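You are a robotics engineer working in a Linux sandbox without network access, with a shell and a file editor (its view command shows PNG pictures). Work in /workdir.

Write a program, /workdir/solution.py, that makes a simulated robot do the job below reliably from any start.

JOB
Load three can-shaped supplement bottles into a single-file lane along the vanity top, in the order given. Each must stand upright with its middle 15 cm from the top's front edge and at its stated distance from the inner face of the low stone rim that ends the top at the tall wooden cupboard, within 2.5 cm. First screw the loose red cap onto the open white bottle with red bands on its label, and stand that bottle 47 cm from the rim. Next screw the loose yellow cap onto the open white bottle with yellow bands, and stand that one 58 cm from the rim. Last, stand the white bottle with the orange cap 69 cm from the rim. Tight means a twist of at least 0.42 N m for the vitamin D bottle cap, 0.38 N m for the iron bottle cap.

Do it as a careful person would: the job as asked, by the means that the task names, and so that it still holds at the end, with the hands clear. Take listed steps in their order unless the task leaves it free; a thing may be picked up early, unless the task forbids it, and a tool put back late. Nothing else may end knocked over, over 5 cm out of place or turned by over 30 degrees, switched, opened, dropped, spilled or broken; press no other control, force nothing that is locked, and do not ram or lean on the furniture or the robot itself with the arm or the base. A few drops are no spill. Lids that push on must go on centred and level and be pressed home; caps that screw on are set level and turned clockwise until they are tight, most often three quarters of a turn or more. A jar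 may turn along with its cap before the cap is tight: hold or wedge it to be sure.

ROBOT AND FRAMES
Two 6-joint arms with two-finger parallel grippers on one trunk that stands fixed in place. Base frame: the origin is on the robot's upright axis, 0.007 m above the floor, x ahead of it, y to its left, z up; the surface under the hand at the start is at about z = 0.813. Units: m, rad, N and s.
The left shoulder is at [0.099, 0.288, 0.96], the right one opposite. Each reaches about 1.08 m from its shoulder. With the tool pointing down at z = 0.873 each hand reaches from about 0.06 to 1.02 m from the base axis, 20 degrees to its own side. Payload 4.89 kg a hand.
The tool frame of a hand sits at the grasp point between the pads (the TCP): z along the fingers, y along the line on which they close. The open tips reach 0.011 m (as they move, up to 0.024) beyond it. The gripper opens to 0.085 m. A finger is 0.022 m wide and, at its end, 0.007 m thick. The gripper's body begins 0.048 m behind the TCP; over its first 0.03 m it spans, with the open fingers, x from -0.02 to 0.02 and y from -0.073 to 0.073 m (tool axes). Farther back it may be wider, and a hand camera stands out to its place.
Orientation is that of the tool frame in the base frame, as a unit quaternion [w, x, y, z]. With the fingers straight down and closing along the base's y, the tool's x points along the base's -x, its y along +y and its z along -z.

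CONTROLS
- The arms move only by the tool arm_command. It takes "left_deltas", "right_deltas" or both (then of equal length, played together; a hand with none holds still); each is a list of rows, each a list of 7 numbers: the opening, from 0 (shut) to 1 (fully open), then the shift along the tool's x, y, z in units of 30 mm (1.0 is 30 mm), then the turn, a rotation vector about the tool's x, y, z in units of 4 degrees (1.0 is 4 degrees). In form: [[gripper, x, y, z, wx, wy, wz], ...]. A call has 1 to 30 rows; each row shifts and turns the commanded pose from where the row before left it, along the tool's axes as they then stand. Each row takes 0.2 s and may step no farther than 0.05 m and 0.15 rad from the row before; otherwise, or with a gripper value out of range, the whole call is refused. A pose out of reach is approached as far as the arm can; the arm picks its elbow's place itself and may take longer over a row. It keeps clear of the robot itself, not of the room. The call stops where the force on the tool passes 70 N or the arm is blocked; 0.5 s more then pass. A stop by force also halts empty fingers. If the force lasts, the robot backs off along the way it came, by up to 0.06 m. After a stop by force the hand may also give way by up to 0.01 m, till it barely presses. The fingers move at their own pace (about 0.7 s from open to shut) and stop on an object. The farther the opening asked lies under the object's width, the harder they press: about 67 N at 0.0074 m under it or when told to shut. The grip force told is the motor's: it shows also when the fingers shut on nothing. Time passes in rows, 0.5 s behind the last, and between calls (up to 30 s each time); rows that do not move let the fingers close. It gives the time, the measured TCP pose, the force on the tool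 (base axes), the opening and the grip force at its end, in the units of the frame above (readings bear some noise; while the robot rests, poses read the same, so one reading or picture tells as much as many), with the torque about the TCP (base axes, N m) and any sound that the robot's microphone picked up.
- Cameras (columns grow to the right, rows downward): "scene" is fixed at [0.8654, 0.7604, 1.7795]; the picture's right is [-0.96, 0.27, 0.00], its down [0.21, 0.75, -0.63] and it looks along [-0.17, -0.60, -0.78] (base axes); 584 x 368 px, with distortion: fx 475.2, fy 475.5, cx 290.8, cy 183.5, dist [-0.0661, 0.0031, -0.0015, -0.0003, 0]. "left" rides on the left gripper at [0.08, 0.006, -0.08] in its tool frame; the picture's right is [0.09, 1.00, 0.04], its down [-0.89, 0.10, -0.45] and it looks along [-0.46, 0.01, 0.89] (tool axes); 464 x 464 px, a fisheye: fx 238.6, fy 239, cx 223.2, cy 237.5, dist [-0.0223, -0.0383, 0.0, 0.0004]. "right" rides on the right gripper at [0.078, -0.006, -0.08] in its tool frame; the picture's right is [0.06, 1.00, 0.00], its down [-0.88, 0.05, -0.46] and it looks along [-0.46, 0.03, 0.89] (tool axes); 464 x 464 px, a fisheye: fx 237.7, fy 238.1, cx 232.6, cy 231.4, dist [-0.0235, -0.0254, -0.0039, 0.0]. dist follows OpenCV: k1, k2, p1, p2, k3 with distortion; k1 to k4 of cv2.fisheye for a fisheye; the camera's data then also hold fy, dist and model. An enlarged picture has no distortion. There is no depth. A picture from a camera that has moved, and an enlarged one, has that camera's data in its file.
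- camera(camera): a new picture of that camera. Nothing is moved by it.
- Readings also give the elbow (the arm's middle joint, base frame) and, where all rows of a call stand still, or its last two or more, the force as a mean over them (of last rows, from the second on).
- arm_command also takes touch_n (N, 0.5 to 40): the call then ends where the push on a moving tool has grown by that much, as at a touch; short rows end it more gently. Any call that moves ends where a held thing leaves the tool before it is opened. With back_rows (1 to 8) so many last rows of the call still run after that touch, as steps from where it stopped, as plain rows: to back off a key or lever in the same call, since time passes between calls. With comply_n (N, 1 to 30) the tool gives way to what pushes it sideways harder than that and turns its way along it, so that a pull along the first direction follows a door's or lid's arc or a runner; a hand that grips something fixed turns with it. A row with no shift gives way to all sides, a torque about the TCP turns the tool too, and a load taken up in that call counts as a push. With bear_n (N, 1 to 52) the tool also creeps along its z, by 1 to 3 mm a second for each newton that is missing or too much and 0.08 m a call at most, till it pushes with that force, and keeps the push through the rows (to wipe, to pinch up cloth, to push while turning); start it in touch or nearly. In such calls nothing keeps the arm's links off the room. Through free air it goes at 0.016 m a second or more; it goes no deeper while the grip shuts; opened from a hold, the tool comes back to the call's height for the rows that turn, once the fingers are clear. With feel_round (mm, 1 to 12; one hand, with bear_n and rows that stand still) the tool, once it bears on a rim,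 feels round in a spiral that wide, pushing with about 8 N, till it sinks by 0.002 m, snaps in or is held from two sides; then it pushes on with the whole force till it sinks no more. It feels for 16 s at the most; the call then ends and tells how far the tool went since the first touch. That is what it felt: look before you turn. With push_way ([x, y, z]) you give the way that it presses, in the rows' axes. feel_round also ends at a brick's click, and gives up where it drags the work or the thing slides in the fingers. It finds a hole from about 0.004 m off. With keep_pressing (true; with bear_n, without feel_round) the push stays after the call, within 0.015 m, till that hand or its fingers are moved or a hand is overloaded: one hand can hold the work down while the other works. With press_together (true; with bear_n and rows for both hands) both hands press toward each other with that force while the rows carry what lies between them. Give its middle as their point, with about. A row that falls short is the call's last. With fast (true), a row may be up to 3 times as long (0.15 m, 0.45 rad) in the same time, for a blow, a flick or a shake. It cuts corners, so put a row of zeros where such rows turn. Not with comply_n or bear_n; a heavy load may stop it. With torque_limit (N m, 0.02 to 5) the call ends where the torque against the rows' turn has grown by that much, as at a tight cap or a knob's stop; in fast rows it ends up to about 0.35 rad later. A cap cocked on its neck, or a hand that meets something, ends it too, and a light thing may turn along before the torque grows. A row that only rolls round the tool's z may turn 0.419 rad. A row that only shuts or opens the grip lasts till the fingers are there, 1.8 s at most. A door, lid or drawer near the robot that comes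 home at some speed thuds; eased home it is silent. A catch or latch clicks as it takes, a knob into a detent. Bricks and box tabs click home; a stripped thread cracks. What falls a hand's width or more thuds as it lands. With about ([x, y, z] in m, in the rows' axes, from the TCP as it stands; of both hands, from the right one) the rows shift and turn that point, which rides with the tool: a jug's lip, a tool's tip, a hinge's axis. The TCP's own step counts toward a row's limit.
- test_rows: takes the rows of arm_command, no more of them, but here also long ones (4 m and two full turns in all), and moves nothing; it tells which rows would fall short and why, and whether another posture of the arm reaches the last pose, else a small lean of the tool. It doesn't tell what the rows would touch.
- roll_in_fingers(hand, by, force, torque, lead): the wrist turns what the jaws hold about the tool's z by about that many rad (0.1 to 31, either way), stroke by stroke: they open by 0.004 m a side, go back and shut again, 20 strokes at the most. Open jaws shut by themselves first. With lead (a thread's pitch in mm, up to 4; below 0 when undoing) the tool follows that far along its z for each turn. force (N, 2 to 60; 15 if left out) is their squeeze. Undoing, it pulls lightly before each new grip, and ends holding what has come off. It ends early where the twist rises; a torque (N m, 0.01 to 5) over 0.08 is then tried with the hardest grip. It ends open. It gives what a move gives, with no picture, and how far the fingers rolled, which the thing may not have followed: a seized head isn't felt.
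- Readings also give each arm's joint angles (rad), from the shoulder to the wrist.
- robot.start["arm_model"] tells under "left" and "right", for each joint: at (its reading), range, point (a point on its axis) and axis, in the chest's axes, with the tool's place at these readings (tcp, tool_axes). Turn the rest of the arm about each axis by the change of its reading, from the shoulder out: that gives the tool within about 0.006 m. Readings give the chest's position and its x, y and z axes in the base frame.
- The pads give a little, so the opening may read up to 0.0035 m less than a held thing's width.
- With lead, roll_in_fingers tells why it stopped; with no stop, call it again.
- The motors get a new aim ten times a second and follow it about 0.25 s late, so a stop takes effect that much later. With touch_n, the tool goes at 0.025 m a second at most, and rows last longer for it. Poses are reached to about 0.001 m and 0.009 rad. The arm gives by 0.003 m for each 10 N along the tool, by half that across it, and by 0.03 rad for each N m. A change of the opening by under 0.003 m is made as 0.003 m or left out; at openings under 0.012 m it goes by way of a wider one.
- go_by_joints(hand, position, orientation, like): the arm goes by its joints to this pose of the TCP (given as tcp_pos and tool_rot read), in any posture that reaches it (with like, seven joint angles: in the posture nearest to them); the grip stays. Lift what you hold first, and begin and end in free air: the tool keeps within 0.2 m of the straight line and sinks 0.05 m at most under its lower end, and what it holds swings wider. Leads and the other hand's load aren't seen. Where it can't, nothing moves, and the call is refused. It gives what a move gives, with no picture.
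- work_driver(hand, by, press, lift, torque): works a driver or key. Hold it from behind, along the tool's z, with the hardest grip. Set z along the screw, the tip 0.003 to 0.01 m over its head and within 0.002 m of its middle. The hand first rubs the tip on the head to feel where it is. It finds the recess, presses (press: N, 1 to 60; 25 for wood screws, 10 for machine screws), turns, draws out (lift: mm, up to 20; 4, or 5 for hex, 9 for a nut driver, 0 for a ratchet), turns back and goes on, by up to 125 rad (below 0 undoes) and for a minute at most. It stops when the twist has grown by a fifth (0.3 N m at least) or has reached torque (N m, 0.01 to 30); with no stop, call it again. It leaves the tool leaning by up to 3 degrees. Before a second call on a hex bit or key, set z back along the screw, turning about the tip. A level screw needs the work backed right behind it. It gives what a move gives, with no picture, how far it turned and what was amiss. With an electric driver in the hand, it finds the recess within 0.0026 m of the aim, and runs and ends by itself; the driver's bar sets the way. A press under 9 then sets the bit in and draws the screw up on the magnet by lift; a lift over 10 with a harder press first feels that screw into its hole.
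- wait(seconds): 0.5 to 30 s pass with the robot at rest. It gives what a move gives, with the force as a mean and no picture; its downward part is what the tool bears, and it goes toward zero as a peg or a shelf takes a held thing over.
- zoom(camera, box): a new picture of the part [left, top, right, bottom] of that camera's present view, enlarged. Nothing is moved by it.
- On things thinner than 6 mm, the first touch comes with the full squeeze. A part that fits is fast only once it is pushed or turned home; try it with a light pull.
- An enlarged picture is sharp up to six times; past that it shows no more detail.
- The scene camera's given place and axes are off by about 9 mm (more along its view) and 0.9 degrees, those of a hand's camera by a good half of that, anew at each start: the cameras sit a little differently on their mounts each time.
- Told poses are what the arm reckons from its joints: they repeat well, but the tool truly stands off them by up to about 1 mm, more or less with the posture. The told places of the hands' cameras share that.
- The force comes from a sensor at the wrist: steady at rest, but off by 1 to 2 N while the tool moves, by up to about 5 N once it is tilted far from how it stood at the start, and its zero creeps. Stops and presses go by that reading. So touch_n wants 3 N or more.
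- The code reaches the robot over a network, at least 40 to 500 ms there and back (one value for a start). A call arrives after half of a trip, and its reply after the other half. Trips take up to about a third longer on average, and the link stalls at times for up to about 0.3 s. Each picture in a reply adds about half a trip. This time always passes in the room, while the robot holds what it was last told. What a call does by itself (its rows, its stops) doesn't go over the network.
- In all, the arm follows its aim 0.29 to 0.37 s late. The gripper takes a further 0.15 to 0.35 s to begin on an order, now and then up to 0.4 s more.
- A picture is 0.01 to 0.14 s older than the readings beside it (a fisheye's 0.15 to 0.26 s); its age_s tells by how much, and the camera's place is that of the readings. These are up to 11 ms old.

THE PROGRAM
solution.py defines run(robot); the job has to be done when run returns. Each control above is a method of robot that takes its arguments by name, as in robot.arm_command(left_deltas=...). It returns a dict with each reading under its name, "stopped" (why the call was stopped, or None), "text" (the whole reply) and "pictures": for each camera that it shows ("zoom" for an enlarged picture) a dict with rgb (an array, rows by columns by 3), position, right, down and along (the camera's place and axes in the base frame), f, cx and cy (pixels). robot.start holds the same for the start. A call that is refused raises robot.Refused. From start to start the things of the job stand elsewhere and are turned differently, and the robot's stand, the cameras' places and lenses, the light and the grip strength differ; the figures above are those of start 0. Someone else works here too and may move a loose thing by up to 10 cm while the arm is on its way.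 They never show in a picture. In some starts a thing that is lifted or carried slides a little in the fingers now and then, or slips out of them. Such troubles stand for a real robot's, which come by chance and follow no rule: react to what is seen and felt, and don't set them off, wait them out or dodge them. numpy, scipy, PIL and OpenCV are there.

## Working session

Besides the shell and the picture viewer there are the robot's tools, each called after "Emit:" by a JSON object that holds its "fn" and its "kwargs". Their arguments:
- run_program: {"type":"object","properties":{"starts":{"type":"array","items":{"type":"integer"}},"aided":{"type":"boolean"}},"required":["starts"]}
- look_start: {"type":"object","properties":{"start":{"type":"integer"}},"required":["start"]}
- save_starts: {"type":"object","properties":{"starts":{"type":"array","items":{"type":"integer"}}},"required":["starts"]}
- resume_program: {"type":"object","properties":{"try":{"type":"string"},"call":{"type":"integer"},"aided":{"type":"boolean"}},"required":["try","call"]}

Start 0 reads:
time_s: 0.0
left_tcp_pos: [0.484, 0.4059, 1.0774]
left_tool_rot: [0.0, 0.001, 1.0, 0.0]
left_ft_force: [0.0, 0.0, 0.0]
left_torque: [0.0, 0.0, 0.0]
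left_opening: 0.0853
left_grasp_force: 0.0
left_joint angles: [-0.288, -0.202, 0.0, 1.92, 1.717, 1.571, -0.29]
left_elbow: [-0.0201, 0.3889, 1.3759]
right_tcp_pos: [0.5399, -0.1509, 1.0981]
right_tool_rot: [0.0, 0.0, 1.0, 0.0]
right_ft_force: [0.0, 0.0, 0.0]
right_torque: [0.0, 0.0, 0.0]
right_opening: 0.0853
right_grasp_force: 0.1
right_joint angles: [0.265, 0.103, 0.0, 1.576, 1.681, 1.571, 0.265]
right_elbow: [0.1009, -0.402, 1.383]
chest position: [0.0, -0.0001, 0.9599]
chest axes: [[1.0, -0.0004, 0.0], [0.0004, 1.0, 0.0], [0.0, 0.0, 1.0]]
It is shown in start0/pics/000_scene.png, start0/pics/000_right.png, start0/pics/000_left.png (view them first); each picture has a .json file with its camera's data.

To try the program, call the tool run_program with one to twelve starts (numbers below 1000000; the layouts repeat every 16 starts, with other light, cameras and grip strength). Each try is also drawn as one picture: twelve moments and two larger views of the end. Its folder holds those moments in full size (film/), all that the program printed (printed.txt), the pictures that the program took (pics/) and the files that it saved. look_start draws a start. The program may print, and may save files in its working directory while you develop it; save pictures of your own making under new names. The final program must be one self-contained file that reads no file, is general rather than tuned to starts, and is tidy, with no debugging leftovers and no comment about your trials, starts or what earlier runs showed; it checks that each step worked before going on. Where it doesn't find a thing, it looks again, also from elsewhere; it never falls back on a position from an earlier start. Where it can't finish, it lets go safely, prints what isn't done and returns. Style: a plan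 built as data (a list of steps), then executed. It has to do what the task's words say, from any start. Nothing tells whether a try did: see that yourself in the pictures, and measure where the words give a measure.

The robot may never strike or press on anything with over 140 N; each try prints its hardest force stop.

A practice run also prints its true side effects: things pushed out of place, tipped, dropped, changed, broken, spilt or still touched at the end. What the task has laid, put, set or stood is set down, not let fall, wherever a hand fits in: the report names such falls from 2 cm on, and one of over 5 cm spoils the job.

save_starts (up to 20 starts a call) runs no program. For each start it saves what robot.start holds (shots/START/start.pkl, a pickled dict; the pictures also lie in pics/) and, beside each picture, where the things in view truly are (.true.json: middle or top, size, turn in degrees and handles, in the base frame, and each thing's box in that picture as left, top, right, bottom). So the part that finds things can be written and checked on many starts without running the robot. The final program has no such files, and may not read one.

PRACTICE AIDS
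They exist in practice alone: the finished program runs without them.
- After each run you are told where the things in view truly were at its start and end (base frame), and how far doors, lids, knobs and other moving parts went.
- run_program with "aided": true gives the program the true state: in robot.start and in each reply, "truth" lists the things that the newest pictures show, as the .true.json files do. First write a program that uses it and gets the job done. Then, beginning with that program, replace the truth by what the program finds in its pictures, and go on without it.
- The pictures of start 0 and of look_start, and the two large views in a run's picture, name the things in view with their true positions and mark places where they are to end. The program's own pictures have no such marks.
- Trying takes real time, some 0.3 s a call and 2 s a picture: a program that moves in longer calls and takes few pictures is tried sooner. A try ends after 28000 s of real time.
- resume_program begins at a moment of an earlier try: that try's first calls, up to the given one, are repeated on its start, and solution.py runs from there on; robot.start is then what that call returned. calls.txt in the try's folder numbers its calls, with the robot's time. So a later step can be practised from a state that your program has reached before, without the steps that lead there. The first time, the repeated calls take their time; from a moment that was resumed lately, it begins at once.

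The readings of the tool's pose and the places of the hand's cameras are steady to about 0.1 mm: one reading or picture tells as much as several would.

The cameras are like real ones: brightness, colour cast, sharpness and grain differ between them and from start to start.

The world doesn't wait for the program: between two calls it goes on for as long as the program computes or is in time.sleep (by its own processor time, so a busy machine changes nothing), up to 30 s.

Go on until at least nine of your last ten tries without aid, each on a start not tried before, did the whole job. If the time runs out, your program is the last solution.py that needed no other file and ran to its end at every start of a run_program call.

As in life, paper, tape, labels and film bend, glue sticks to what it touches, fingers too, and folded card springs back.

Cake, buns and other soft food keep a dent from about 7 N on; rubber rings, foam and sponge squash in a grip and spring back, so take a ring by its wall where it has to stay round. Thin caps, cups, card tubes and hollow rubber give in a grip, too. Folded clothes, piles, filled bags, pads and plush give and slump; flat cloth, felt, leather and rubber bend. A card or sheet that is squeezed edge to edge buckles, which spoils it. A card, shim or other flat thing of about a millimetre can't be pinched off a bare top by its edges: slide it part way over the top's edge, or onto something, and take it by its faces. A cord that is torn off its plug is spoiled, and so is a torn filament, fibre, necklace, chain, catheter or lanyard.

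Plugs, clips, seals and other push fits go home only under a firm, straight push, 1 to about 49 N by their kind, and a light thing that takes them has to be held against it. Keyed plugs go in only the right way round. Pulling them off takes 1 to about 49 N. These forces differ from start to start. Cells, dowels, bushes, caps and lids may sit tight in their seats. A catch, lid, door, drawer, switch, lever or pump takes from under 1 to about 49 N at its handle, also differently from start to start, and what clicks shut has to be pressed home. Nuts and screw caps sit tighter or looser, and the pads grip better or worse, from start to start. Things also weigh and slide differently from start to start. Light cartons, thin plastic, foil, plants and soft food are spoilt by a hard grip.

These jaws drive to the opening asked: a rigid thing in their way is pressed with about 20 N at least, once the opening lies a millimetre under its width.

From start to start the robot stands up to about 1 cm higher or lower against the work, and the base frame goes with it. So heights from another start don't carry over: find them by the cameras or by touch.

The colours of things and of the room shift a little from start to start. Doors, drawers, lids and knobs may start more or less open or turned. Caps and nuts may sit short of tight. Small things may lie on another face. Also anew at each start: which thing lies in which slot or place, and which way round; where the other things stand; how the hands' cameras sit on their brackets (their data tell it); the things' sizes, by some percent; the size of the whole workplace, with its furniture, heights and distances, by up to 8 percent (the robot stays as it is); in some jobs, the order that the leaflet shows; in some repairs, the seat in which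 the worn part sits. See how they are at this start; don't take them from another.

```bash
cd /workdir; ls -laR . | head -50; for f in start0/pics/*.json; do echo $f; cat $f; echo; done; nproc; free -g; python3 -c "import cv2, scipy, numpy; print(cv2.__version__, scipy.__version__, numpy.__version__)"; pip list 2>/dev/null
```

```text
.:
total 16
drwxr-xr-x  4 agent agent 4096 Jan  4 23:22 .
drwxr-xr-x 22 root  root  4096 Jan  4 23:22 ..
drwxr-xr-x  2 agent agent 4096 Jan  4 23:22 pics
drwxr-xr-x  3 agent agent 4096 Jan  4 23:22 start0

./pics:
total 8
drwxr-xr-x 2 agent agent 4096 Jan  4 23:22 .
drwxr-xr-x 4 agent agent 4096 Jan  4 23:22 ..

./start0:
total 12
drwxr-xr-x 3 agent agent 4096 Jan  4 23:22 .
drwxr-xr-x 4 agent agent 4096 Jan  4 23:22 ..
drwxr-xr-x 2 agent agent 4096 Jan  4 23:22 pics

./start0/pics:
total 1020
drwxr-xr-x 2 agent agent   4096 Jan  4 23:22 .
drwxr-xr-x 3 agent agent   4096 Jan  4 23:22 ..
-rw-r--r-- 1 agent agent    272 Jan  1  1970 000_left.json
-rw-r--r-- 1 agent agent 310915 Jan  1  1970 000_left.png
-rw-r--r-- 1 agent agent    275 Jan  1  1970 000_right.json
-rw-r--r-- 1 agent agent 336408 Jan  1  1970 000_right.png
-rw-r--r-- 1 agent agent    278 Jan  1  1970 000_scene.json
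-rw-r--r-- 1 agent agent 372555 Jan  1  1970 000_scene.png
start0/pics/000_left.json
{"position": [0.4027, 0.4116, 1.1576], "right": [-0.0883, 0.9953, -0.0385], "down": [0.886, 0.0961, 0.4536], "along": [0.4552, 0.0059, -0.8903], "f": 238.6, "cx": 223.2, "cy": 237.5, "fy": 239.0, "dist": [-0.0223, -0.0383, 0.0, 0.0004], "model": "fisheye", "age_s": 0.176}
start0/pics/000_right.json
{"position": [0.4612, -0.1577, 1.1771], "right": [-0.0608, 0.9981, -0.0005], "down": [0.8848, 0.0542, 0.4628], "along": [0.4619, 0.0278, -0.8865], "f": 237.7, "cx": 232.6, "cy": 231.4, "fy": 238.1, "dist": [-0.0235, -0.0254, -0.0039, 0.0], "model": "fisheye", "age_s": 0.221}
start0/pics/000_scene.json
{"position": [0.8654, 0.7604, 1.7795], "right": [-0.9636, 0.2674, 0.0], "down": [0.2086, 0.7519, -0.6254], "along": [-0.1672, -0.6026, -0.7803], "f": 475.2, "cx": 290.8, "cy": 183.5, "fy": 475.5, "dist": [-0.0661, 0.0031, -0.0015, -0.0003, 0], "model": "radial", "age_s": 0.094}
2
               total        used        free      shared  buff/cache   available
Mem:               3           0           3           0           0           3
Swap:              0           0           0
4.12.0 1.16.1 2.3.5
```

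View /workdir/start0/pics/000_scene.png

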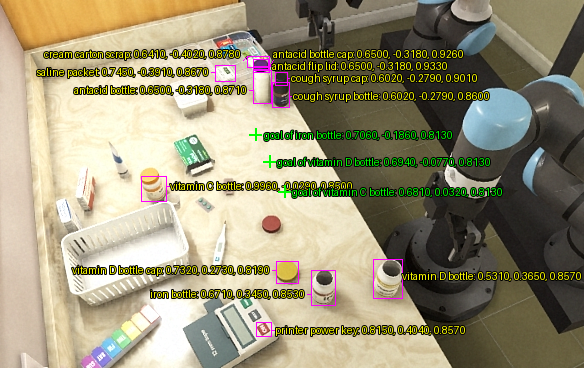

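View /workdir/start0/pics/000_right.png

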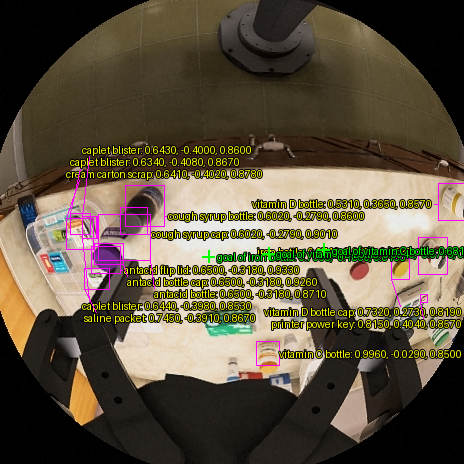

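View /workdir/start0/pics/000_left.png

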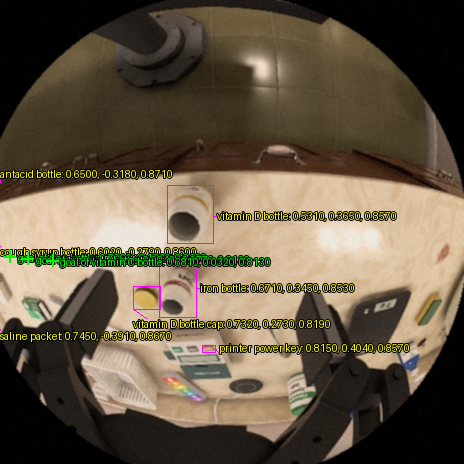

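Emit:
{"fn": "save_starts", "kwargs": {"starts": [0,1,2,3,4,5,6,7,8,9,10,11,12,13,14,15]}}

```text
shots/0: start.pkl, pics/000_scene.true.json, pics/000_right.true.json, pics/000_left.true.json
shots/1: start.pkl, pics/000_scene.true.json, pics/000_right.true.json, pics/000_left.true.json
shots/2: start.pkl, 
shots/3: start.pkl, pics/000_scene.true.json, pics/000_right.true.json, pics/000_left.true.json
shots/4: start.pkl, 
shots/5: start.pkl, pics/000_scene.true.json, pics/000_right.true.json, pics/000_left.true.json
shots/6: start.pkl, 
shots/7: start.pkl, pics/000_scene.true.json, pics/000_right.true.json, pics/000_left.true.json
shots/8: start.pkl, pics/000_scene.true.json, pics/000_right.true.json, pics/000_left.true.json
shots/9: start.pkl, 
shots/10: start.pkl, pics/000_scene.true.json, pics/000_right.true.json, pics/000_left.true.json
shots/11: start.pkl, pics/000_scene.true.json, pics/000_right.true.json, pics/000_left.true.json
shots/12: start.pkl, pics/000_scene.true.json, pics/000_right.true.json, pics/000_left.true.json
shots/13: start.pkl, pics/000_scene.true.json, pics/000_right.true.json, pics/000_left.true.json
shots/14: start.pkl, pics/000_scene.true.json, pics/000_right.true.json, pics/000_left.true.json
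shots/15: start.pkl, pics/000_scene.true.json, pics/000_right.true.json, pics/000_left.true.json
```

```bash
cd /workdir; ls -R shots/0 shots/2; cat shots/0/pics/000_scene.true.json; echo; python3 -c "
import pickle
s=pickle.load(open('shots/0/start.pkl','rb'))
for k,v in s.items():
    if k=='pictures':
        for c,p in v.items():
            print(c,{a:(b if a!='rgb' else b.shape) for a,b in p.items()})
    else: print(k,repr(v))
"
```

```text
shots/0:
pics
start.pkl

shots/0/pics:
000_left.json
000_left.png
000_left.true.json
000_right.json
000_right.png
000_right.true.json
000_scene.json
000_scene.png
000_scene.true.json

shots/2:
pics
start.pkl

shots/2/pics:
000_left.json
000_left.png
000_right.json
000_right.png
000_scene.json
000_scene.png
{"time_s": 0.0, "things": [{"name": "iron bottle", "centre": [0.671, 0.345, 0.853], "size": [0.048, 0.048, 0.08], "yaw": -143.0, "tilt": 0, "foot_top_z": [0.813, 0.893], "box": [311, 270, 335, 305]}, {"name": "middle of the vanity top", "top": [0.864, 0.144, 0.813], "size": [0.68, 0.67], "yaw": -83.0}, {"name": "vitamin D bottle", "centre": [0.531, 0.365, 0.857], "size": [0.052, 0.052, 0.088], "yaw": 157.0, "tilt": 0, "foot_top_z": [0.813, 0.901], "box": [373, 259, 402, 298]}, {"name": "vitamin C bottle", "centre": [0.996, -0.029, 0.85], "size": [0.048, 0.048, 0.075], "yaw": -91.0, "tilt": 0, "foot_top_z": [0.813, 0.888], "box": [141, 176, 166, 201]}, {"name": "cough syrup cap", "centre": [0.602, -0.279, 0.901], "size": [0.034, 0.034, 0.018], "yaw": -143.0, "tilt": 0, "foot_top_z": [0.892, 0.91], "box": [275, 72, 287, 85]}, {"name": "antacid flip lid", "centre": [0.65, -0.318, 0.933], "handles": [[0.644, -0.341, 0.934]], "moves": "turns", "axis": [-0.97, 0.25, 0.0], "pivot": [0.656, -0.297, 0.932], "now": -0.0, "shut_open":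 [0.0, 165.0], "box": [253, 59, 268, 69]}, {"name": "antacid bottle cap", "centre": [0.65, -0.318, 0.926], "size": [0.044, 0.044, 0.01], "yaw": -89.0, "tilt": 0, "foot_top_z": [0.921, 0.931], "box": [253, 66, 269, 72]}, {"name": "cough syrup bottle", "centre": [0.602, -0.279, 0.86], "size": [0.047, 0.047, 0.094], "yaw": -143.0, "tilt": 0, "foot_top_z": [0.813, 0.907], "box": [272, 82, 289, 107]}, {"name": "antacid bottle", "centre": [0.65, -0.318, 0.871], "size": [0.064, 0.044, 0.117], "yaw": -89.0, "tilt": 0, "foot_top_z": [0.813, 0.93], "box": [253, 70, 271, 103]}, {"name": "cream carton scrap", "centre": [0.641, -0.402, 0.878], "size": [0.052, 0.041, 0.001], "yaw": 14.0, "tilt": 1, "foot_top_z": [0.877, 0.879], "box": [247, 56, 269, 67]}, {"name": "caplet blister", "centre": [0.634, -0.408, 0.867], "size": [0.031, 0.04, 0.007], "yaw": -74.0, "tilt": 0, "foot_top_z": [0.863, 0.87]}, {"name": "caplet blister", "centre": [0.643, -0.4, 0.86], "size": [0.031, 0.04, 0.007], "yaw": -67.0, "tilt": 0, "foot_top_z": [0.856, 0.863]}, {"name": "caplet blister", "centre": [0.644, -0.398, 0.853], "size": [0.031, 0.04, 0.007], "yaw": -91.0, "tilt": 0, "foot_top_z": [0.849, 0.856]}, {"name": "vitamin D bottle cap", "centre": [0.732, 0.273, 0.819], "size": [0.048, 0.048, 0.013], "yaw": -101.0, "tilt": 0, "foot_top_z": [0.813, 0.826], "box": [276, 261, 298, 283]}, {"name": "saline packet", "centre": [0.745, -0.391, 0.867], "size": [0.063, 0.04, 0.002], "yaw": 103.0, "tilt": 0, "foot_top_z": [0.865, 0.868], "box": [215, 65, 235, 81]}, {"name": "printer power key", "centre": [0.815, 0.404, 0.857], "handles": [[0.815, 0.404, 0.859]], "moves": "slides", "axis": [0.0, 0.0, -1.0], "now": -0.0, "shut_open": [0.0, 0.002], "box": [256, 322, 271, 336]}]}
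stopped None
text 'time_s: 0.0\nleft_tcp_pos: [0.484, 0.4059, 1.0774]\nleft_tool_rot: [0.0, 0.001, 1.0, 0.0]\nleft_ft_force: [0.0, 0.0, 0.0]\nleft_torque: [0.0, 0.0, 0.0]\nleft_opening: 0.0853\nleft_grasp_force: 0.0\nleft_joint angles: [-0.288, -0.202, 0.0, 1.92, 1.717, 1.571, -0.29]\nleft_elbow: [-0.0201, 0.3889, 1.3759]\nright_tcp_pos: [0.5399, -0.1509, 1.0981]\nright_tool_rot: [0.0, 0.0, 1.0, 0.0]\nright_ft_force: [0.0, 0.0, 0.0]\nright_torque: [0.0, 0.0, 0.0]\nright_opening: 0.0853\nright_grasp_force: 0.1\nright_joint angles: [0.265, 0.103, 0.0, 1.576, 1.681, 1.571, 0.265]\nright_elbow: [0.1009, -0.402, 1.383]\nchest position: [0.0, -0.0001, 0.9599]\nchest axes: [[1.0, -0.0004, 0.0], [0.0004, 1.0, 0.0], [0.0, 0.0, 1.0]]'
time_s 0.0
left_tcp_pos [0.484, 0.4059, 1.0774]
left_tool_rot [0.0, 0.001, 1.0, 0.0]
left_ft_force [0.0, 0.0, 0.0]
left_torque [0.0, 0.0, 0.0]
left_opening 0.0853
left_grasp_force 0.0
left_joint angles [-0.288, -0.202, 0.0, 1.92, 1.717, 1.571, -0.29]
left_elbow [-0.0201, 0.3889, 1.3759]
right_tcp_pos [0.5399, -0.1509, 1.0981]
right_tool_rot [0.0, 0.0, 1.0, 0.0]
right_ft_force [0.0, 0.0, 0.0]
right_torque [0.0, 0.0, 0.0]
right_opening 0.0853
right_grasp_force 0.1
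right_joint angles [0.265, 0.103, 0.0, 1.576, 1.681, 1.571, 0.265]
right_elbow [0.1009, -0.402, 1.383]
chest position [0.0, -0.0001, 0.9599]
chest axes [[1.0, -0.0004, 0.0], [0.0004, 1.0, 0.0], [0.0, 0.0, 1.0]]
scene {'position': array([0.8654, 0.7604, 1.7795]), 'right': array([-0.9636,  0.2674,  0.    ]), 'down': array([ 0.2086,  0.7519, -0.6254]), 'along': array([-0.1672, -0.6026, -0.7803]), 'f': 475.2, 'cx': 290.8, 'cy': 183.5, 'fy': 475.5, 'dist': array([-0.0661,  0.0031, -0.0015, -0.0003,  0.    ]), 'model': 'radial', 'age_s': 0.094, 'rgb': (368, 584, 3)}
right {'position': array([ 0.4612, -0.1577,  1.1771]), 'right': array([-6.080e-02,  9.981e-01, -5.000e-04]), 'down': array([0.8848, 0.0542, 0.4628]), 'along': array([ 0.4619,  0.0278, -0.8865]), 'f': 237.7, 'cx': 232.6, 'cy': 231.4, 'fy': 238.1, 'dist': array([-0.0235, -0.0254, -0.0039,  0.    ]), 'model': 'fisheye', 'age_s': 0.221, 'rgb': (464, 464, 3)}
left {'position': array([0.4027, 0.4116, 1.1576]), 'right': array([-0.0883,  0.9953, -0.0385]), 'down': array([0.886 , 0.0961, 0.4536]), 'along': array([ 0.4552,  0.0059, -0.8903]), 'f': 238.6, 'cx': 223.2, 'cy': 237.5, 'fy': 239.0, 'dist': array([-0.0223, -0.0383,  0.    ,  0.0004]), 'model': 'fisheye', 'age_s': 0.176, 'rgb': (464, 464, 3)}
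arm_model {'left': {'at': [-0.28868, -0.20281, 0.0, 1.91916, 1.71688, 1.5708, -0.28955], 'range': [[-2.96706, 2.96706], [-1.65806, 1.95477], [0.0, 0.0], [0.03491, 2.86234], [-1.15192, 4.76475], [-2.96706, 2.96706], [-3.05433, 3.05433]], 'point': [[0.06, 0.42, 0.0], [0.0993, 0.2877, 0.0], [0.0993, 0.2877, 0.0], [-0.02, 0.3889, 0.4163], [0.3518, 0.4994, 0.3594], [0.3879, 0.3776, 0.3594], [0.4838, 0.4061, 0.2595]], 'axis': [[0.0, 0.0, -1.0], [-0.2847, 0.9586, 0.0], [0.0, 0.0, 0.0], [-0.2847, 0.9586, 0.0], [0.2847, -0.9586, 0.0], [0.9586, 0.2847, 0.0005], [-0.0005, -0.0001, 1.0]], 'slides': [False, False, False, False, False, False, False], 'tcp': [0.4839, 0.4061, 0.1174], 'tool_axes': [[-1.0, 0.0008, -0.0005], [0.0008, 1.0, 0.0001], [0.0005, 0.0001, -1.0]]}, 'right': {'at': [0.26529, 0.10385, 0.0, 1.57621, 1.68005, 1.57045, 0.26564], 'range': [[-2.96706, 2.96706], [-1.65806, 1.95477], [0.0, 0.0], [0.03491, 2.86234], [-1.15192, 4.76475], [-2.96706, 2.96706], [-3.05433, 3.05433]], 'point': [[0.06, -0.42, 0.0], [0.0238, -0.2868, 0.0], [0.0238, -0.2868, 0.0], [0.1007, -0.4017, 0.4227], [0.4767, -0.2995, 0.38], [0.4434, -0.177, 0.38], [0.5399, -0.1507, 0.28]], 'axis': [[0.0, 0.0, 1.0], [-0.2622, 0.965, 0.0], [0.0, 0.0, 0.0], [-0.2622, 0.965, 0.0], [0.2622, -0.965, 0.0], [-0.965, -0.2622, 0.0], [0.0, 0.0003, -1.0]], 'slides': [False, False, False, False, False, False, False], 'tcp': [0.5399, -0.1507, 0.138], 'tool_axes': [[-1.0, 0.0003, 0.0], [0.0003, 1.0, 0.0003], [0.0, 0.0003, -1.0]]}}
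```

```bash
cd /workdir; mkdir -p dev view; cat > dev/mont.py <<'E'
import sys, cv2, numpy as np
def mont(files, out, cols, scale=1.0, labels=None):
    ims=[cv2.imread(f) if isinstance(f,str) else f for f in files]
    ims=[cv2.resize(i,None,fx=scale,fy=scale,interpolation=cv2.INTER_CUBIC) if scale!=1 else i.copy() for i in ims]
    h=max(i.shape[0] for i in ims); w=max(i.shape[1] for i in ims)
    rows=(len(ims)+cols-1)//cols
    M=np.zeros((rows*h,cols*w,3),np.uint8)
    for k,i in enumerate(ims):
        if labels: cv2.putText(i,str(labels[k]),(4,16),0,0.5,(0,255,0),1)
        M[k//cols*h:k//cols*h+i.shape[0],k%cols*w:k%cols*w+i.shape[1]]=i
    cv2.imwrite(out,M)
if __name__=='__main__':
    mont(sys.argv[4:],sys.argv[1],int(sys.argv[2]),float(sys.argv[3]),[f[-28:] for f in sys.argv[4:]])
E
python3 dev/mont.py view/a.png 3 1 shots/{0,1,2,3,4,5,6,7,8}/pics/000_scene.png;python3 dev/mont.py view/b.png 3 1 shots/{9,10,11,12,13,14,15}/pics/000_scene.png
python3 - <<'E'
import json,glob,pickle
for s in range(16):
    st=pickle.load(open(f'shots/{s}/start.pkl','rb'))
    print('start',s,st['left_tcp_pos'],st['right_tcp_pos'],st['pictures']['scene']['position'],st['pictures']['scene']['f'],st['pictures']['scene']['rgb'].shape, st['chest position'])
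    d={}
    for f in glob.glob(f'shots/{s}/pics/*.true.json'):
        for t in json.load(open(f))['things']: d[t['name']]=t
    for n in sorted(d):
        if any(k in n for k in('iron','vitamin','vanity','goal')):
            t=d[n]; print('   ',n,t.get('centre',t.get('top')),t.get('size'),t.get('yaw'),t.get('tilt'),t.get('foot_top_z'))
E
```

```text
start 0 [0.484, 0.4059, 1.0774] [0.5399, -0.1509, 1.0981] [0.8654 0.7604 1.7795] 475.2 (368, 584, 3) [0.0, -0.0001, 0.9599]
    iron bottle [0.671, 0.345, 0.853] [0.048, 0.048, 0.08] -143.0 0 [0.813, 0.893]
    middle of the vanity top [0.864, 0.144, 0.813] [0.68, 0.67] -83.0 None None
    vitamin C bottle [0.996, -0.029, 0.85] [0.048, 0.048, 0.075] -91.0 0 [0.813, 0.888]
    vitamin D bottle [0.531, 0.365, 0.857] [0.052, 0.052, 0.088] 157.0 0 [0.813, 0.901]
    vitamin D bottle cap [0.732, 0.273, 0.819] [0.048, 0.048, 0.013] -101.0 0 [0.813, 0.826]
start 1 [0.5983, 0.2495, 1.0805] [0.5328, -0.1732, 1.1434] [0.973  0.8266 1.6151] 464.7 (368, 584, 3) [-0.0001, 0.0, 0.9602]
    iron bottle [0.549, 0.079, 0.851] [0.048, 0.048, 0.08] -29.0 0 [0.811, 0.891]
    iron bottle cap [0.711, 0.09, 0.817] [0.044, 0.044, 0.013] -90.0 0 [0.811, 0.824]
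    middle of the vanity top [0.837, 0.063, 0.811] [0.68, 0.67] -89.0 None None
    vitamin C bottle [0.954, -0.102, 0.848] [0.048, 0.048, 0.075] -85.0 0 [0.811, 0.886]
    vitamin D bottle [0.517, 0.299, 0.855] [0.052, 0.052, 0.088] 152.0 0 [0.811, 0.899]
    vitamin D bottle cap [0.714, 0.211, 0.817] [0.048, 0.048, 0.013] -78.0 0 [0.811, 0.824]
    vitamin D tablet [0.509, 0.296, 0.821] [0.011, 0.01, 0.004] 147.0 0 [0.819, 0.823]
start 2 [0.5185, 0.2127, 1.1827] [0.5781, -0.2614, 1.0997] [0.8064 0.7185 1.7032] 503.4 (368, 584, 3) [-0.0, -0.0, 0.9601]
start 3 [0.5505, 0.3353, 1.0862] [0.4704, -0.059, 1.1293] [0.9416 0.8481 1.692 ] 488.6 (368, 584, 3) [-0.0001, 0.0002, 0.96]
    iron bottle [0.586, 0.219, 0.853] [0.048, 0.048, 0.08] -108.0 0 [0.813, 0.893]
    iron bottle cap [0.698, 0.192, 0.819] [0.044, 0.044, 0.013] -37.0 0 [0.813, 0.826]
    middle of the vanity top [0.812, 0.187, 0.813] [0.68, 0.67] -85.0 None None
    vitamin C bottle [0.949, 0.019, 0.85] [0.048, 0.048, 0.075] -81.0 0 [0.813, 0.888]
    vitamin D bottle [0.562, 0.352, 0.857] [0.052, 0.052, 0.088] -3.0 0 [0.813, 0.901]
    vitamin D bottle cap [0.686, 0.319, 0.819] [0.048, 0.048, 0.013] -78.0 0 [0.813, 0.826]
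start 4 [0.5451, 0.2584, 1.1056] [0.5881, -0.2578, 1.1374] [0.9292 0.6374 1.7771] 491.2 (368, 584, 3) [-0.0002, 0.0001, 0.9602]
start 5 [0.661, 0.2773, 1.0882] [0.5763, -0.1911, 1.1046] [0.3299 0.4828 1.7983] 401.3 (368, 584, 3) [-0.0001, -0.0001, 0.9599]
    iron bottle [0.57, 0.12, 0.859] [0.048, 0.048, 0.08] -80.0 0 [0.819, 0.899]
    middle of the vanity top [0.815, 0.052, 0.819] [0.68, 0.67] -92.0 None None
    vitamin C bottle [0.923, -0.12, 0.857] [0.048, 0.048, 0.075] -92.0 0 [0.819, 0.894]
    vitamin D bottle [0.569, 0.034, 0.863] [0.052, 0.052, 0.088] -64.0 0 [0.819, 0.907]
    vitamin D bottle cap [0.691, 0.206, 0.826] [0.048, 0.048, 0.013] -71.0 0 [0.819, 0.832]
start 6 [0.4886, 0.2742, 1.1251] [0.5691, -0.2513, 1.0846] [0.9589 0.7525 1.656 ] 502.3 (368, 584, 3) [0.0, -0.0001, 0.9601]
start 7 [0.5721, 0.46, 1.0997] [0.3856, -0.0422, 1.186] [0.8744 0.7161 1.8058] 463.4 (368, 584, 3) [0.0, -0.0001, 0.9601]
    iron bottle [0.632, 0.184, 0.859] [0.048, 0.048, 0.08] 133.0 0 [0.819, 0.899]
    iron bottle cap [0.719, 0.159, 0.826] [0.044, 0.044, 0.013] -132.0 0 [0.819, 0.832]
    middle of the vanity top [0.841, 0.145, 0.819] [0.68, 0.67] -88.0 None None
    vitamin C bottle [0.952, -0.039, 0.857] [0.048, 0.048, 0.075] -90.0 0 [0.819, 0.894]
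    vitamin D bottle [0.643, 0.422, 0.863] [0.052, 0.052, 0.088] 59.0 0 [0.819, 0.907]
    vitamin D bottle cap [0.721, 0.28, 0.826] [0.048, 0.048, 0.013] -43.0 0 [0.819, 0.832]
start 8 [0.528, 0.3899, 1.1283] [0.4684, -0.0716, 1.1513] [0.7529 0.7619 1.804 ] 473.8 (368, 584, 3) [-0.0, -0.0001, 0.9601]
    iron bottle [0.602, 0.36, 0.853] [0.048, 0.048, 0.08] 24.0 0 [0.813, 0.893]
    middle of the vanity top [0.828, 0.109, 0.813] [0.68, 0.67] -90.0 None None
    vitamin C bottle [0.931, -0.076, 0.851] [0.048, 0.048, 0.075] -78.0 0 [0.813, 0.888]
    vitamin D bottle [0.512, 0.457, 0.857] [0.052, 0.052, 0.088] 62.0 0 [0.813, 0.901]
    vitamin D bottle cap [0.716, 0.246, 0.82] [0.048, 0.048, 0.013] -65.0 0 [0.813, 0.826]
start 9 [0.5186, 0.2131, 1.1833] [0.5328, -0.1746, 1.1751] [0.7136 0.5959 1.8198] 488.6 (368, 584, 3) [0.0001, -0.0, 0.96]
start 10 [0.4745, 0.2985, 1.1895] [0.5272, -0.1906, 1.1811] [0.4216 0.8733 1.607 ] 476.6 (368, 584, 3) [-0.0, 0.0, 0.96]
    iron bottle [0.589, 0.033, 0.865] [0.048, 0.048, 0.08] -104.0 0 [0.825, 0.905]
    middle of the vanity top [0.838, 0.141, 0.825] [0.68, 0.67] -83.0 None None
    vitamin C bottle [0.977, -0.016, 0.863] [0.048, 0.048, 0.075] -77.0 0 [0.825, 0.9]
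    vitamin D bottle [0.616, 0.275, 0.869] [0.052, 0.052, 0.088] -32.0 0 [0.825, 0.913]
    vitamin D bottle cap [0.706, 0.275, 0.832] [0.048, 0.048, 0.013] -64.0 0 [0.825, 0.838]
start 11 [0.593, 0.3334, 1.1103] [0.6295, -0.2199, 1.0965] [0.9659 0.6648 1.7982] 465.5 (368, 584, 3) [0.0001, -0.0, 0.96]
    iron bottle [0.669, 0.047, 0.862] [0.048, 0.048, 0.08] 55.0 0 [0.822, 0.902]
    middle of the vanity top [0.883, 0.051, 0.822] [0.68, 0.67] -95.0 None None
    vitamin C bottle [0.98, -0.15, 0.859] [0.048, 0.048, 0.075] -104.0 0 [0.822, 0.897]
    vitamin D bottle [0.574, 0.184, 0.866] [0.052, 0.052, 0.088] 91.0 0 [0.822, 0.91]
start 12 [0.5965, 0.21, 1.1096] [0.5766, -0.2548, 1.1225] [0.9003 0.6687 1.7418] 453.7 (368, 584, 3) [0.0, -0.0001, 0.96]
    iron bottle [0.551, 0.074, 0.858] [0.048, 0.048, 0.08] -9.0 0 [0.818, 0.898]
    middle of the vanity top [0.85, -0.008, 0.818] [0.68, 0.67] -93.0 None None
    vitamin C bottle [0.945, -0.182, 0.856] [0.048, 0.048, 0.075] -103.0 0 [0.818, 0.893]
    vitamin D bottle [0.584, 0.253, 0.862] [0.052, 0.052, 0.088] -117.0 0 [0.818, 0.906]
    vitamin D bottle cap [0.731, 0.15, 0.825] [0.048, 0.048, 0.013] -34.0 0 [0.818, 0.831]
start 13 [0.5886, 0.455, 1.1359] [0.5526, -0.0958, 1.0891] [0.9623 1.0195 1.4502] 488.6 (368, 584, 3) [0.0, 0.0, 0.96]
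    iron bottle [0.67, 0.299, 0.852] [0.048, 0.048, 0.08] -152.0 0 [0.812, 0.892]
    middle of the vanity top [0.873, 0.163, 0.812] [0.68, 0.67] -87.0 None None
    vitamin C bottle [0.988, -0.006, 0.849] [0.048, 0.048, 0.075] -96.0 0 [0.812, 0.887]
    vitamin D bottle [0.63, 0.435, 0.856] [0.052, 0.052, 0.088] -107.0 0 [0.812, 0.9]
start 14 [0.5243, 0.37, 1.139] [0.543, -0.14, 1.1328] [ 1.0477 -0.3985  1.791 ] 299.2 (368, 584, 3) [0.0001, 0.0001, 0.9601]
    iron bottle [0.575, -0.053, 0.863] [0.048, 0.048, 0.08] -17.0 0 [0.823, 0.903]
    middle of the vanity top [0.868, 0.185, 0.823] [0.68, 0.67] -85.0 None None
    vitamin C bottle [0.988, 0.017, 0.86] [0.048, 0.048, 0.075] -85.0 0 [0.823, 0.898]
    vitamin D bottle [0.568, 0.483, 0.867] [0.052, 0.052, 0.088] -103.0 0 [0.823, 0.911]
    vitamin D bottle cap [0.718, 0.318, 0.829] [0.048, 0.048, 0.013] -136.0 0 [0.823, 0.836]
start 15 [0.5851, 0.3032, 1.1647] [0.6348, -0.2812, 1.1025] [ 0.8554 -0.5303  1.8311] 402.5 (368, 584, 3) [-0.0004, -0.0002, 0.9599]
    iron bottle [0.544, 0.254, 0.863] [0.048, 0.048, 0.08] 79.0 0 [0.823, 0.903]
    middle of the vanity top [0.862, 0.055, 0.823] [0.68, 0.67] -90.0 None None
    vitamin C bottle [0.976, -0.112, 0.861] [0.048, 0.048, 0.075] -82.0 0 [0.823, 0.898]
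    vitamin D bottle [0.739, 0.0, 0.867] [0.052, 0.052, 0.088] -133.0 0 [0.823, 0.911]
```

View /workdir/view/a.png

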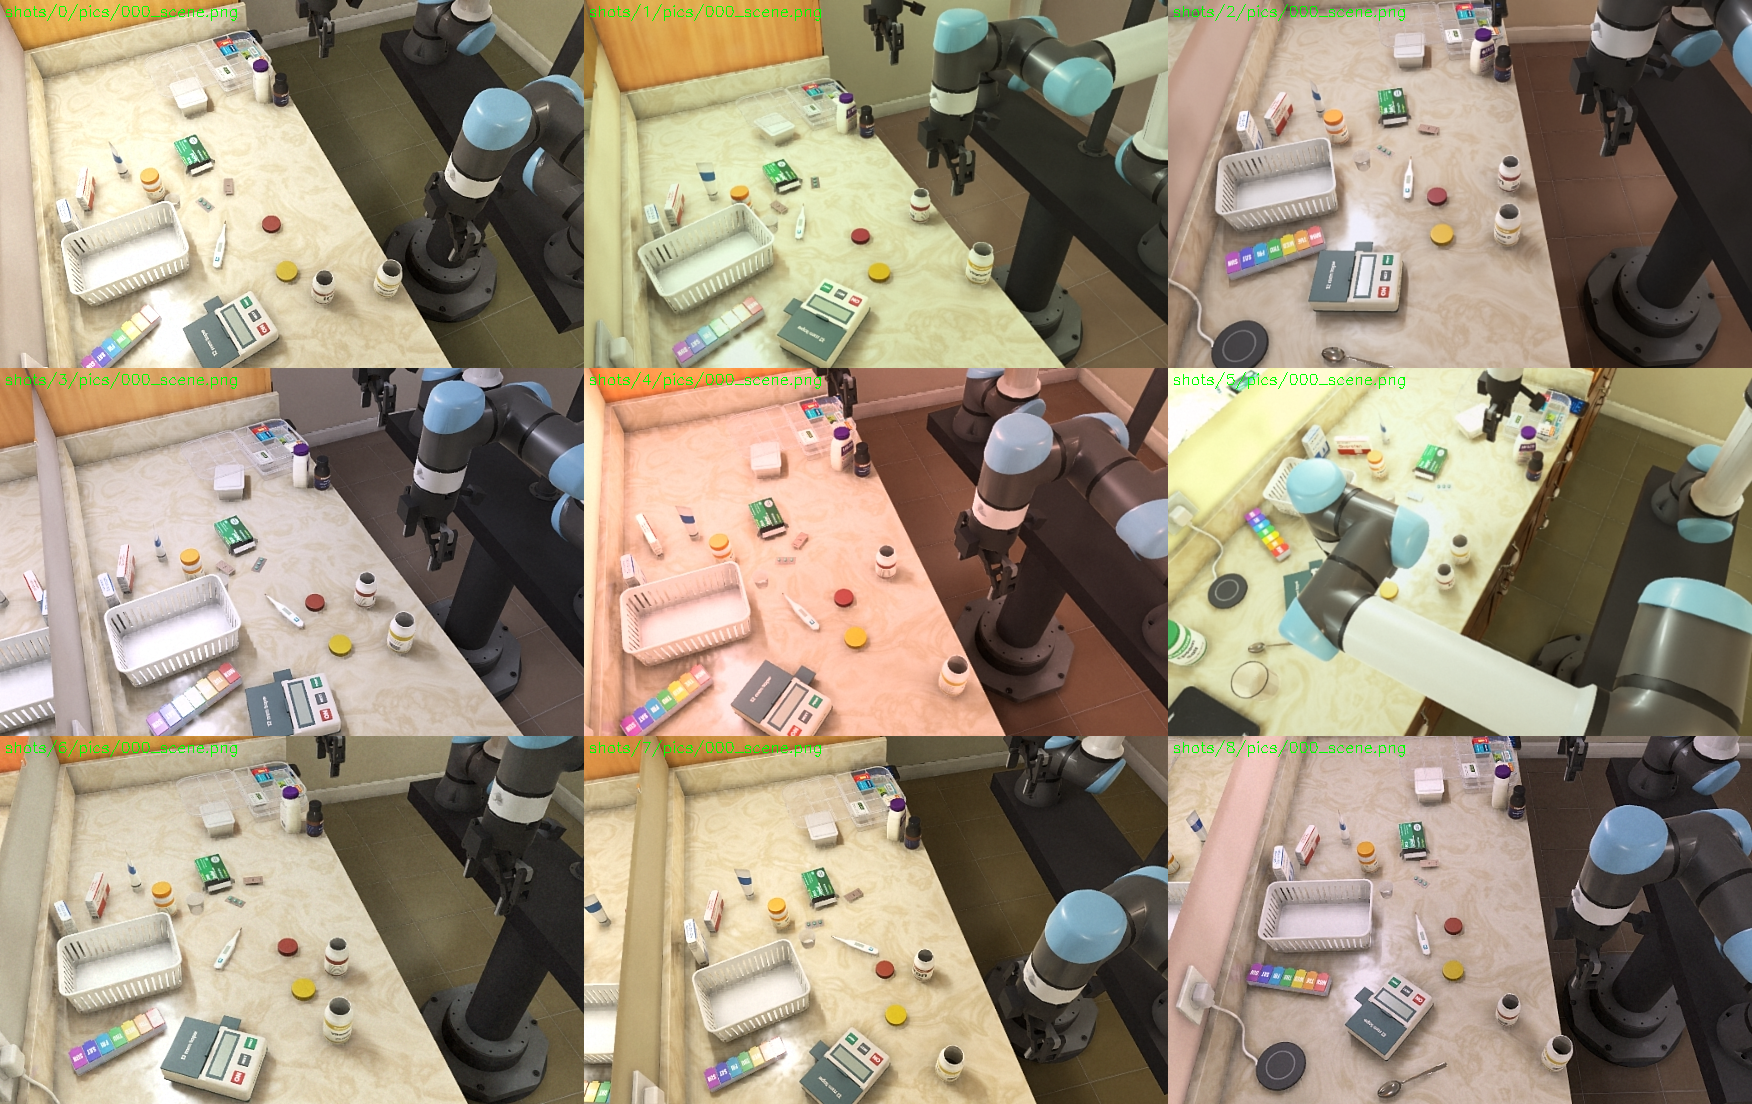

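View /workdir/view/b.png

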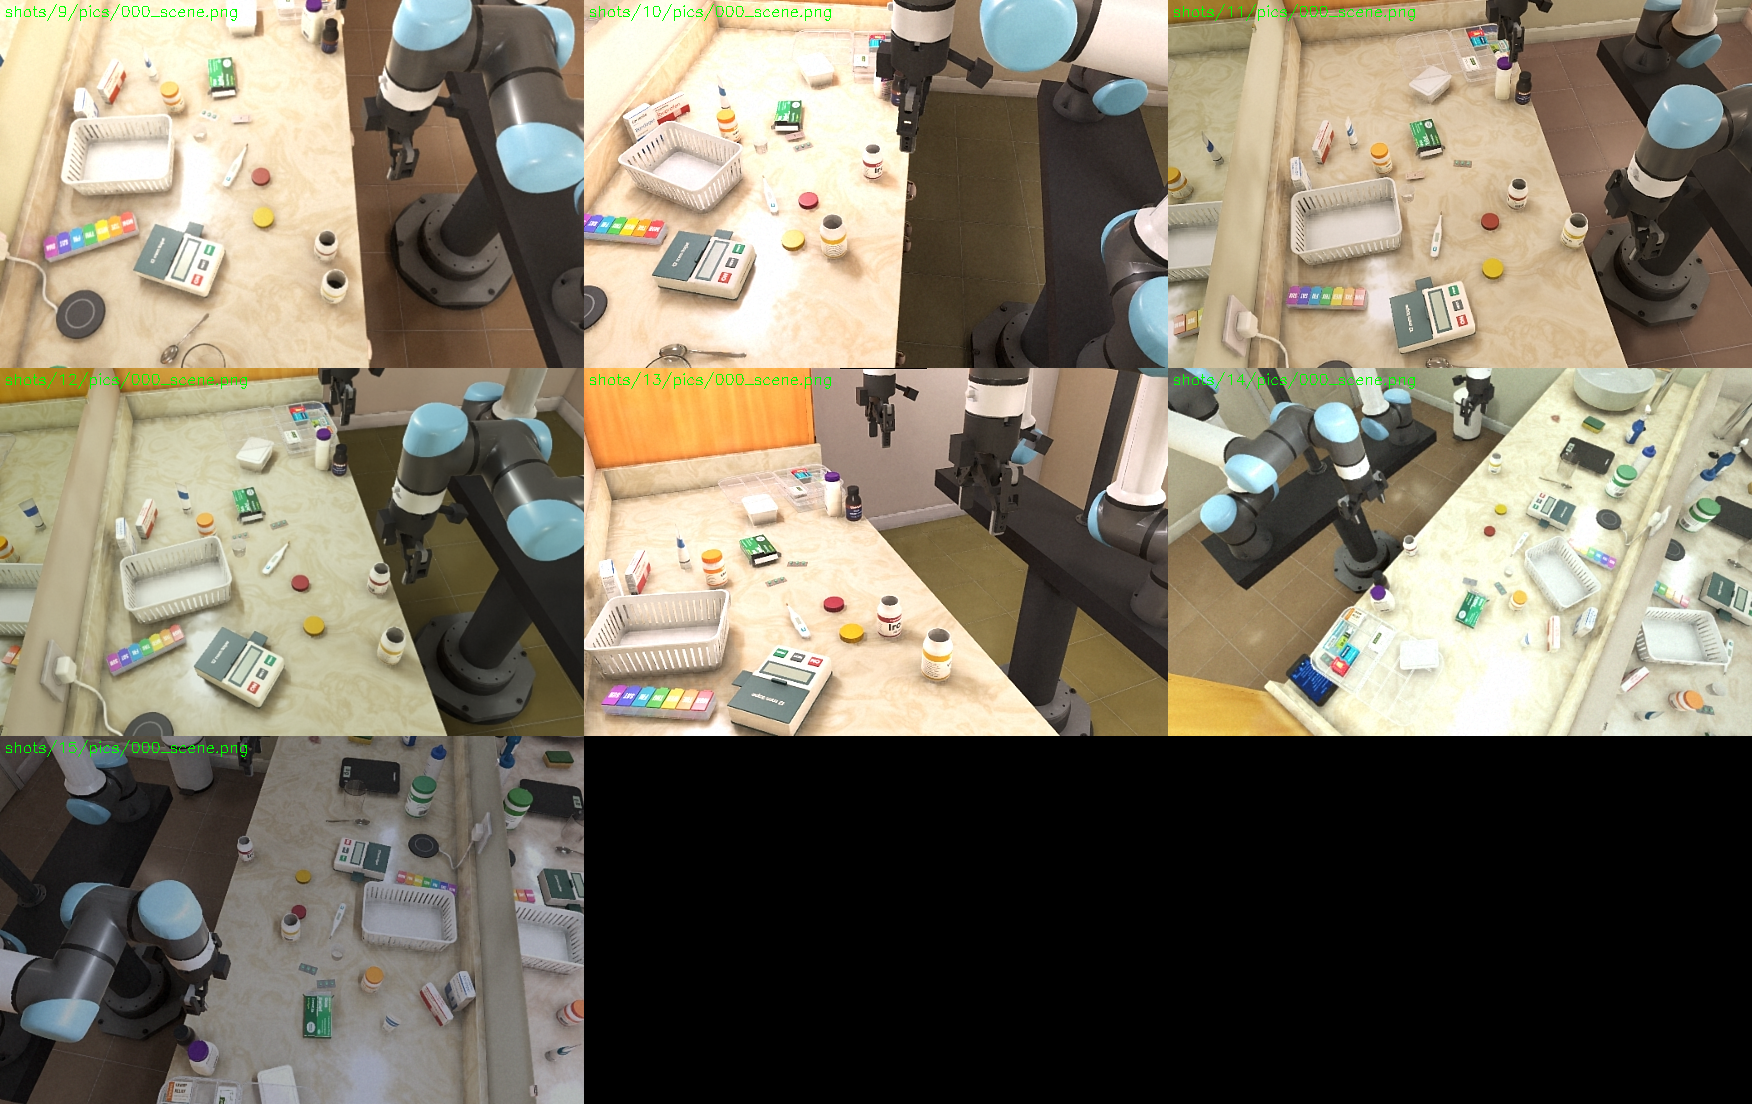

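```bash
cd /workdir; python3 dev/mont.py view/a.png 4 1 shots/{0,1,5,7,10,12,14,15}/pics/000_right.png shots/{0,1,5,15}/pics/000_left.png; python3 - <<'E'
import json,glob,pickle
names={}
for s in range(16):
    for f in glob.glob(f'shots/{s}/pics/*.true.json'):
        for t in json.load(open(f))['things']: names.setdefault(t['name'],[]).append((s,t))
for n,l in names.items(): print(n,len(l),l[0])
E
```

```text
iron bottle 36 (0, {'name': 'iron bottle', 'centre': [0.671, 0.345, 0.853], 'size': [0.048, 0.048, 0.08], 'yaw': -143.0, 'tilt': 0, 'foot_top_z': [0.813, 0.893], 'box': [311, 270, 335, 305]})
middle of the vanity top 36 (0, {'name': 'middle of the vanity top', 'top': [0.864, 0.144, 0.813], 'size': [0.68, 0.67], 'yaw': -83.0})
vitamin D bottle 36 (0, {'name': 'vitamin D bottle', 'centre': [0.531, 0.365, 0.857], 'size': [0.052, 0.052, 0.088], 'yaw': 157.0, 'tilt': 0, 'foot_top_z': [0.813, 0.901], 'box': [373, 259, 402, 298]})
vitamin C bottle 36 (0, {'name': 'vitamin C bottle', 'centre': [0.996, -0.029, 0.85], 'size': [0.048, 0.048, 0.075], 'yaw': -91.0, 'tilt': 0, 'foot_top_z': [0.813, 0.888], 'box': [141, 176, 166, 201]})
cough syrup cap 36 (0, {'name': 'cough syrup cap', 'centre': [0.602, -0.279, 0.901], 'size': [0.034, 0.034, 0.018], 'yaw': -143.0, 'tilt': 0, 'foot_top_z': [0.892, 0.91], 'box': [275, 72, 287, 85]})
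antacid flip lid 36 (0, {'name': 'antacid flip lid', 'centre': [0.65, -0.318, 0.933], 'handles': [[0.644, -0.341, 0.934]], 'moves': 'turns', 'axis': [-0.97, 0.25, 0.0], 'pivot': [0.656, -0.297, 0.932], 'now': -0.0, 'shut_open': [0.0, 165.0], 'box': [253, 59, 268, 69]})
antacid bottle cap 36 (0, {'name': 'antacid bottle cap', 'centre': [0.65, -0.318, 0.926], 'size': [0.044, 0.044, 0.01], 'yaw': -89.0, 'tilt': 0, 'foot_top_z': [0.921, 0.931], 'box': [253, 66, 269, 72]})
cough syrup bottle 36 (0, {'name': 'cough syrup bottle', 'centre': [0.602, -0.279, 0.86], 'size': [0.047, 0.047, 0.094], 'yaw': -143.0, 'tilt': 0, 'foot_top_z': [0.813, 0.907], 'box': [272, 82, 289, 107]})
antacid bottle 30 (0, {'name': 'antacid bottle', 'centre': [0.65, -0.318, 0.871], 'size': [0.064, 0.044, 0.117], 'yaw': -89.0, 'tilt': 0, 'foot_top_z': [0.813, 0.93], 'box': [253, 70, 271, 103]})
cream carton scrap 24 (0, {'name': 'cream carton scrap', 'centre': [0.641, -0.402, 0.878], 'size': [0.052, 0.041, 0.001], 'yaw': 14.0, 'tilt': 1, 'foot_top_z': [0.877, 0.879], 'box': [247, 56, 269, 67]})
caplet blister 69 (0, {'name': 'caplet blister', 'centre': [0.634, -0.408, 0.867], 'size': [0.031, 0.04, 0.007], 'yaw': -74.0, 'tilt': 0, 'foot_top_z': [0.863, 0.87]})
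vitamin D bottle cap 27 (0, {'name': 'vitamin D bottle cap', 'centre': [0.732, 0.273, 0.819], 'size': [0.048, 0.048, 0.013], 'yaw': -101.0, 'tilt': 0, 'foot_top_z': [0.813, 0.826], 'box': [276, 261, 298, 283]})
saline packet 21 (0, {'name': 'saline packet', 'centre': [0.745, -0.391, 0.867], 'size': [0.063, 0.04, 0.002], 'yaw': 103.0, 'tilt': 0, 'foot_top_z': [0.865, 0.868], 'box': [215, 65, 235, 81]})
printer power key 21 (0, {'name': 'printer power key', 'centre': [0.815, 0.404, 0.857], 'handles': [[0.815, 0.404, 0.859]], 'moves': 'slides', 'axis': [0.0, 0.0, -1.0], 'now': -0.0, 'shut_open': [0.0, 0.002], 'box': [256, 322, 271, 336]})
vitamin D tablet 9 (1, {'name': 'vitamin D tablet', 'centre': [0.524, 0.294, 0.821], 'size': [0.011, 0.01, 0.004], 'yaw': 147.0, 'tilt': 0, 'foot_top_z': [0.819, 0.823]})
next name key 15 (1, {'name': 'next name key', 'centre': [0.819, 0.263, 0.855], 'handles': [[0.819, 0.263, 0.857]], 'moves': 'slides', 'axis': [0.0, 0.0, -1.0], 'now': -0.0, 'shut_open': [0.0, 0.002], 'box': [250, 289, 264, 300]})
iron bottle cap 9 (1, {'name': 'iron bottle cap', 'centre': [0.711, 0.09, 0.817], 'size': [0.044, 0.044, 0.013], 'yaw': -90.0, 'tilt': 0, 'foot_top_z': [0.811, 0.824], 'box': [267, 228, 286, 244]})
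print key 18 (1, {'name': 'print key', 'centre': [0.84, 0.236, 0.855], 'handles': [[0.84, 0.236, 0.857]], 'moves': 'slides', 'axis': [0.0, 0.0, -1.0], 'now': -0.0, 'shut_open': [0.0, 0.002], 'box': [236, 282, 250, 293]})
digital thermometer 3 (3, {'name': 'digital thermometer', 'centre': [0.774, 0.187, 0.819], 'size': [0.129, 0.021, 0.012], 'yaw': -65.0, 'tilt': 0, 'foot_top_z': [0.813, 0.825], 'box': [265, 226, 304, 260]})
label printer 12 (3, {'name': 'label printer', 'centre': [0.828, 0.419, 0.835], 'size': [0.146, 0.16, 0.044], 'yaw': -94.0, 'tilt': 0, 'foot_top_z': [0.813, 0.857], 'box': [246, 300, 341, 375]})
tape cover 6 (5, {'name': 'tape cover', 'centre': [0.877, 0.319, 0.863], 'handles': [[0.853, 0.297, 0.868]], 'moves': 'turns', 'axis': [-0.67, 0.74, 0.0], 'pivot': [0.905, 0.344, 0.863], 'now': -0.0, 'shut_open': [0.0, 115.0], 'box': [115, 202, 144, 243]})
softgel blister 12 (5, {'name': 'softgel blister', 'centre': [0.718, -0.158, 0.823], 'size': [0.024, 0.05, 0.008], 'yaw': -62.0, 'tilt': 0, 'foot_top_z': [0.819, 0.827], 'box': [268, 116, 284, 122]})
tumbler 3 (7, {'name': 'tumbler', 'centre': [0.79, 0.615, 0.865], 'size': [0.084, 0.082, 0.091], 'yaw': -55.0, 'tilt': 0, 'foot_top_z': [0.819, 0.91]})
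swab tub lid 6 (11, {'name': 'swab tub lid', 'centre': [0.792, -0.414, 0.871], 'size': [0.113, 0.083, 0.009], 'yaw': -142.0, 'tilt': 0, 'foot_top_z': [0.866, 0.875], 'box': [241, 66, 284, 96]})
green name panel 3 (11, {'name': 'green name panel', 'centre': [0.862, -0.201, 0.847], 'size': [0.052, 0.035, 0.008], 'yaw': -87.0, 'tilt': 0, 'foot_top_z': [0.843, 0.851], 'box': [246, 133, 262, 147]})
```

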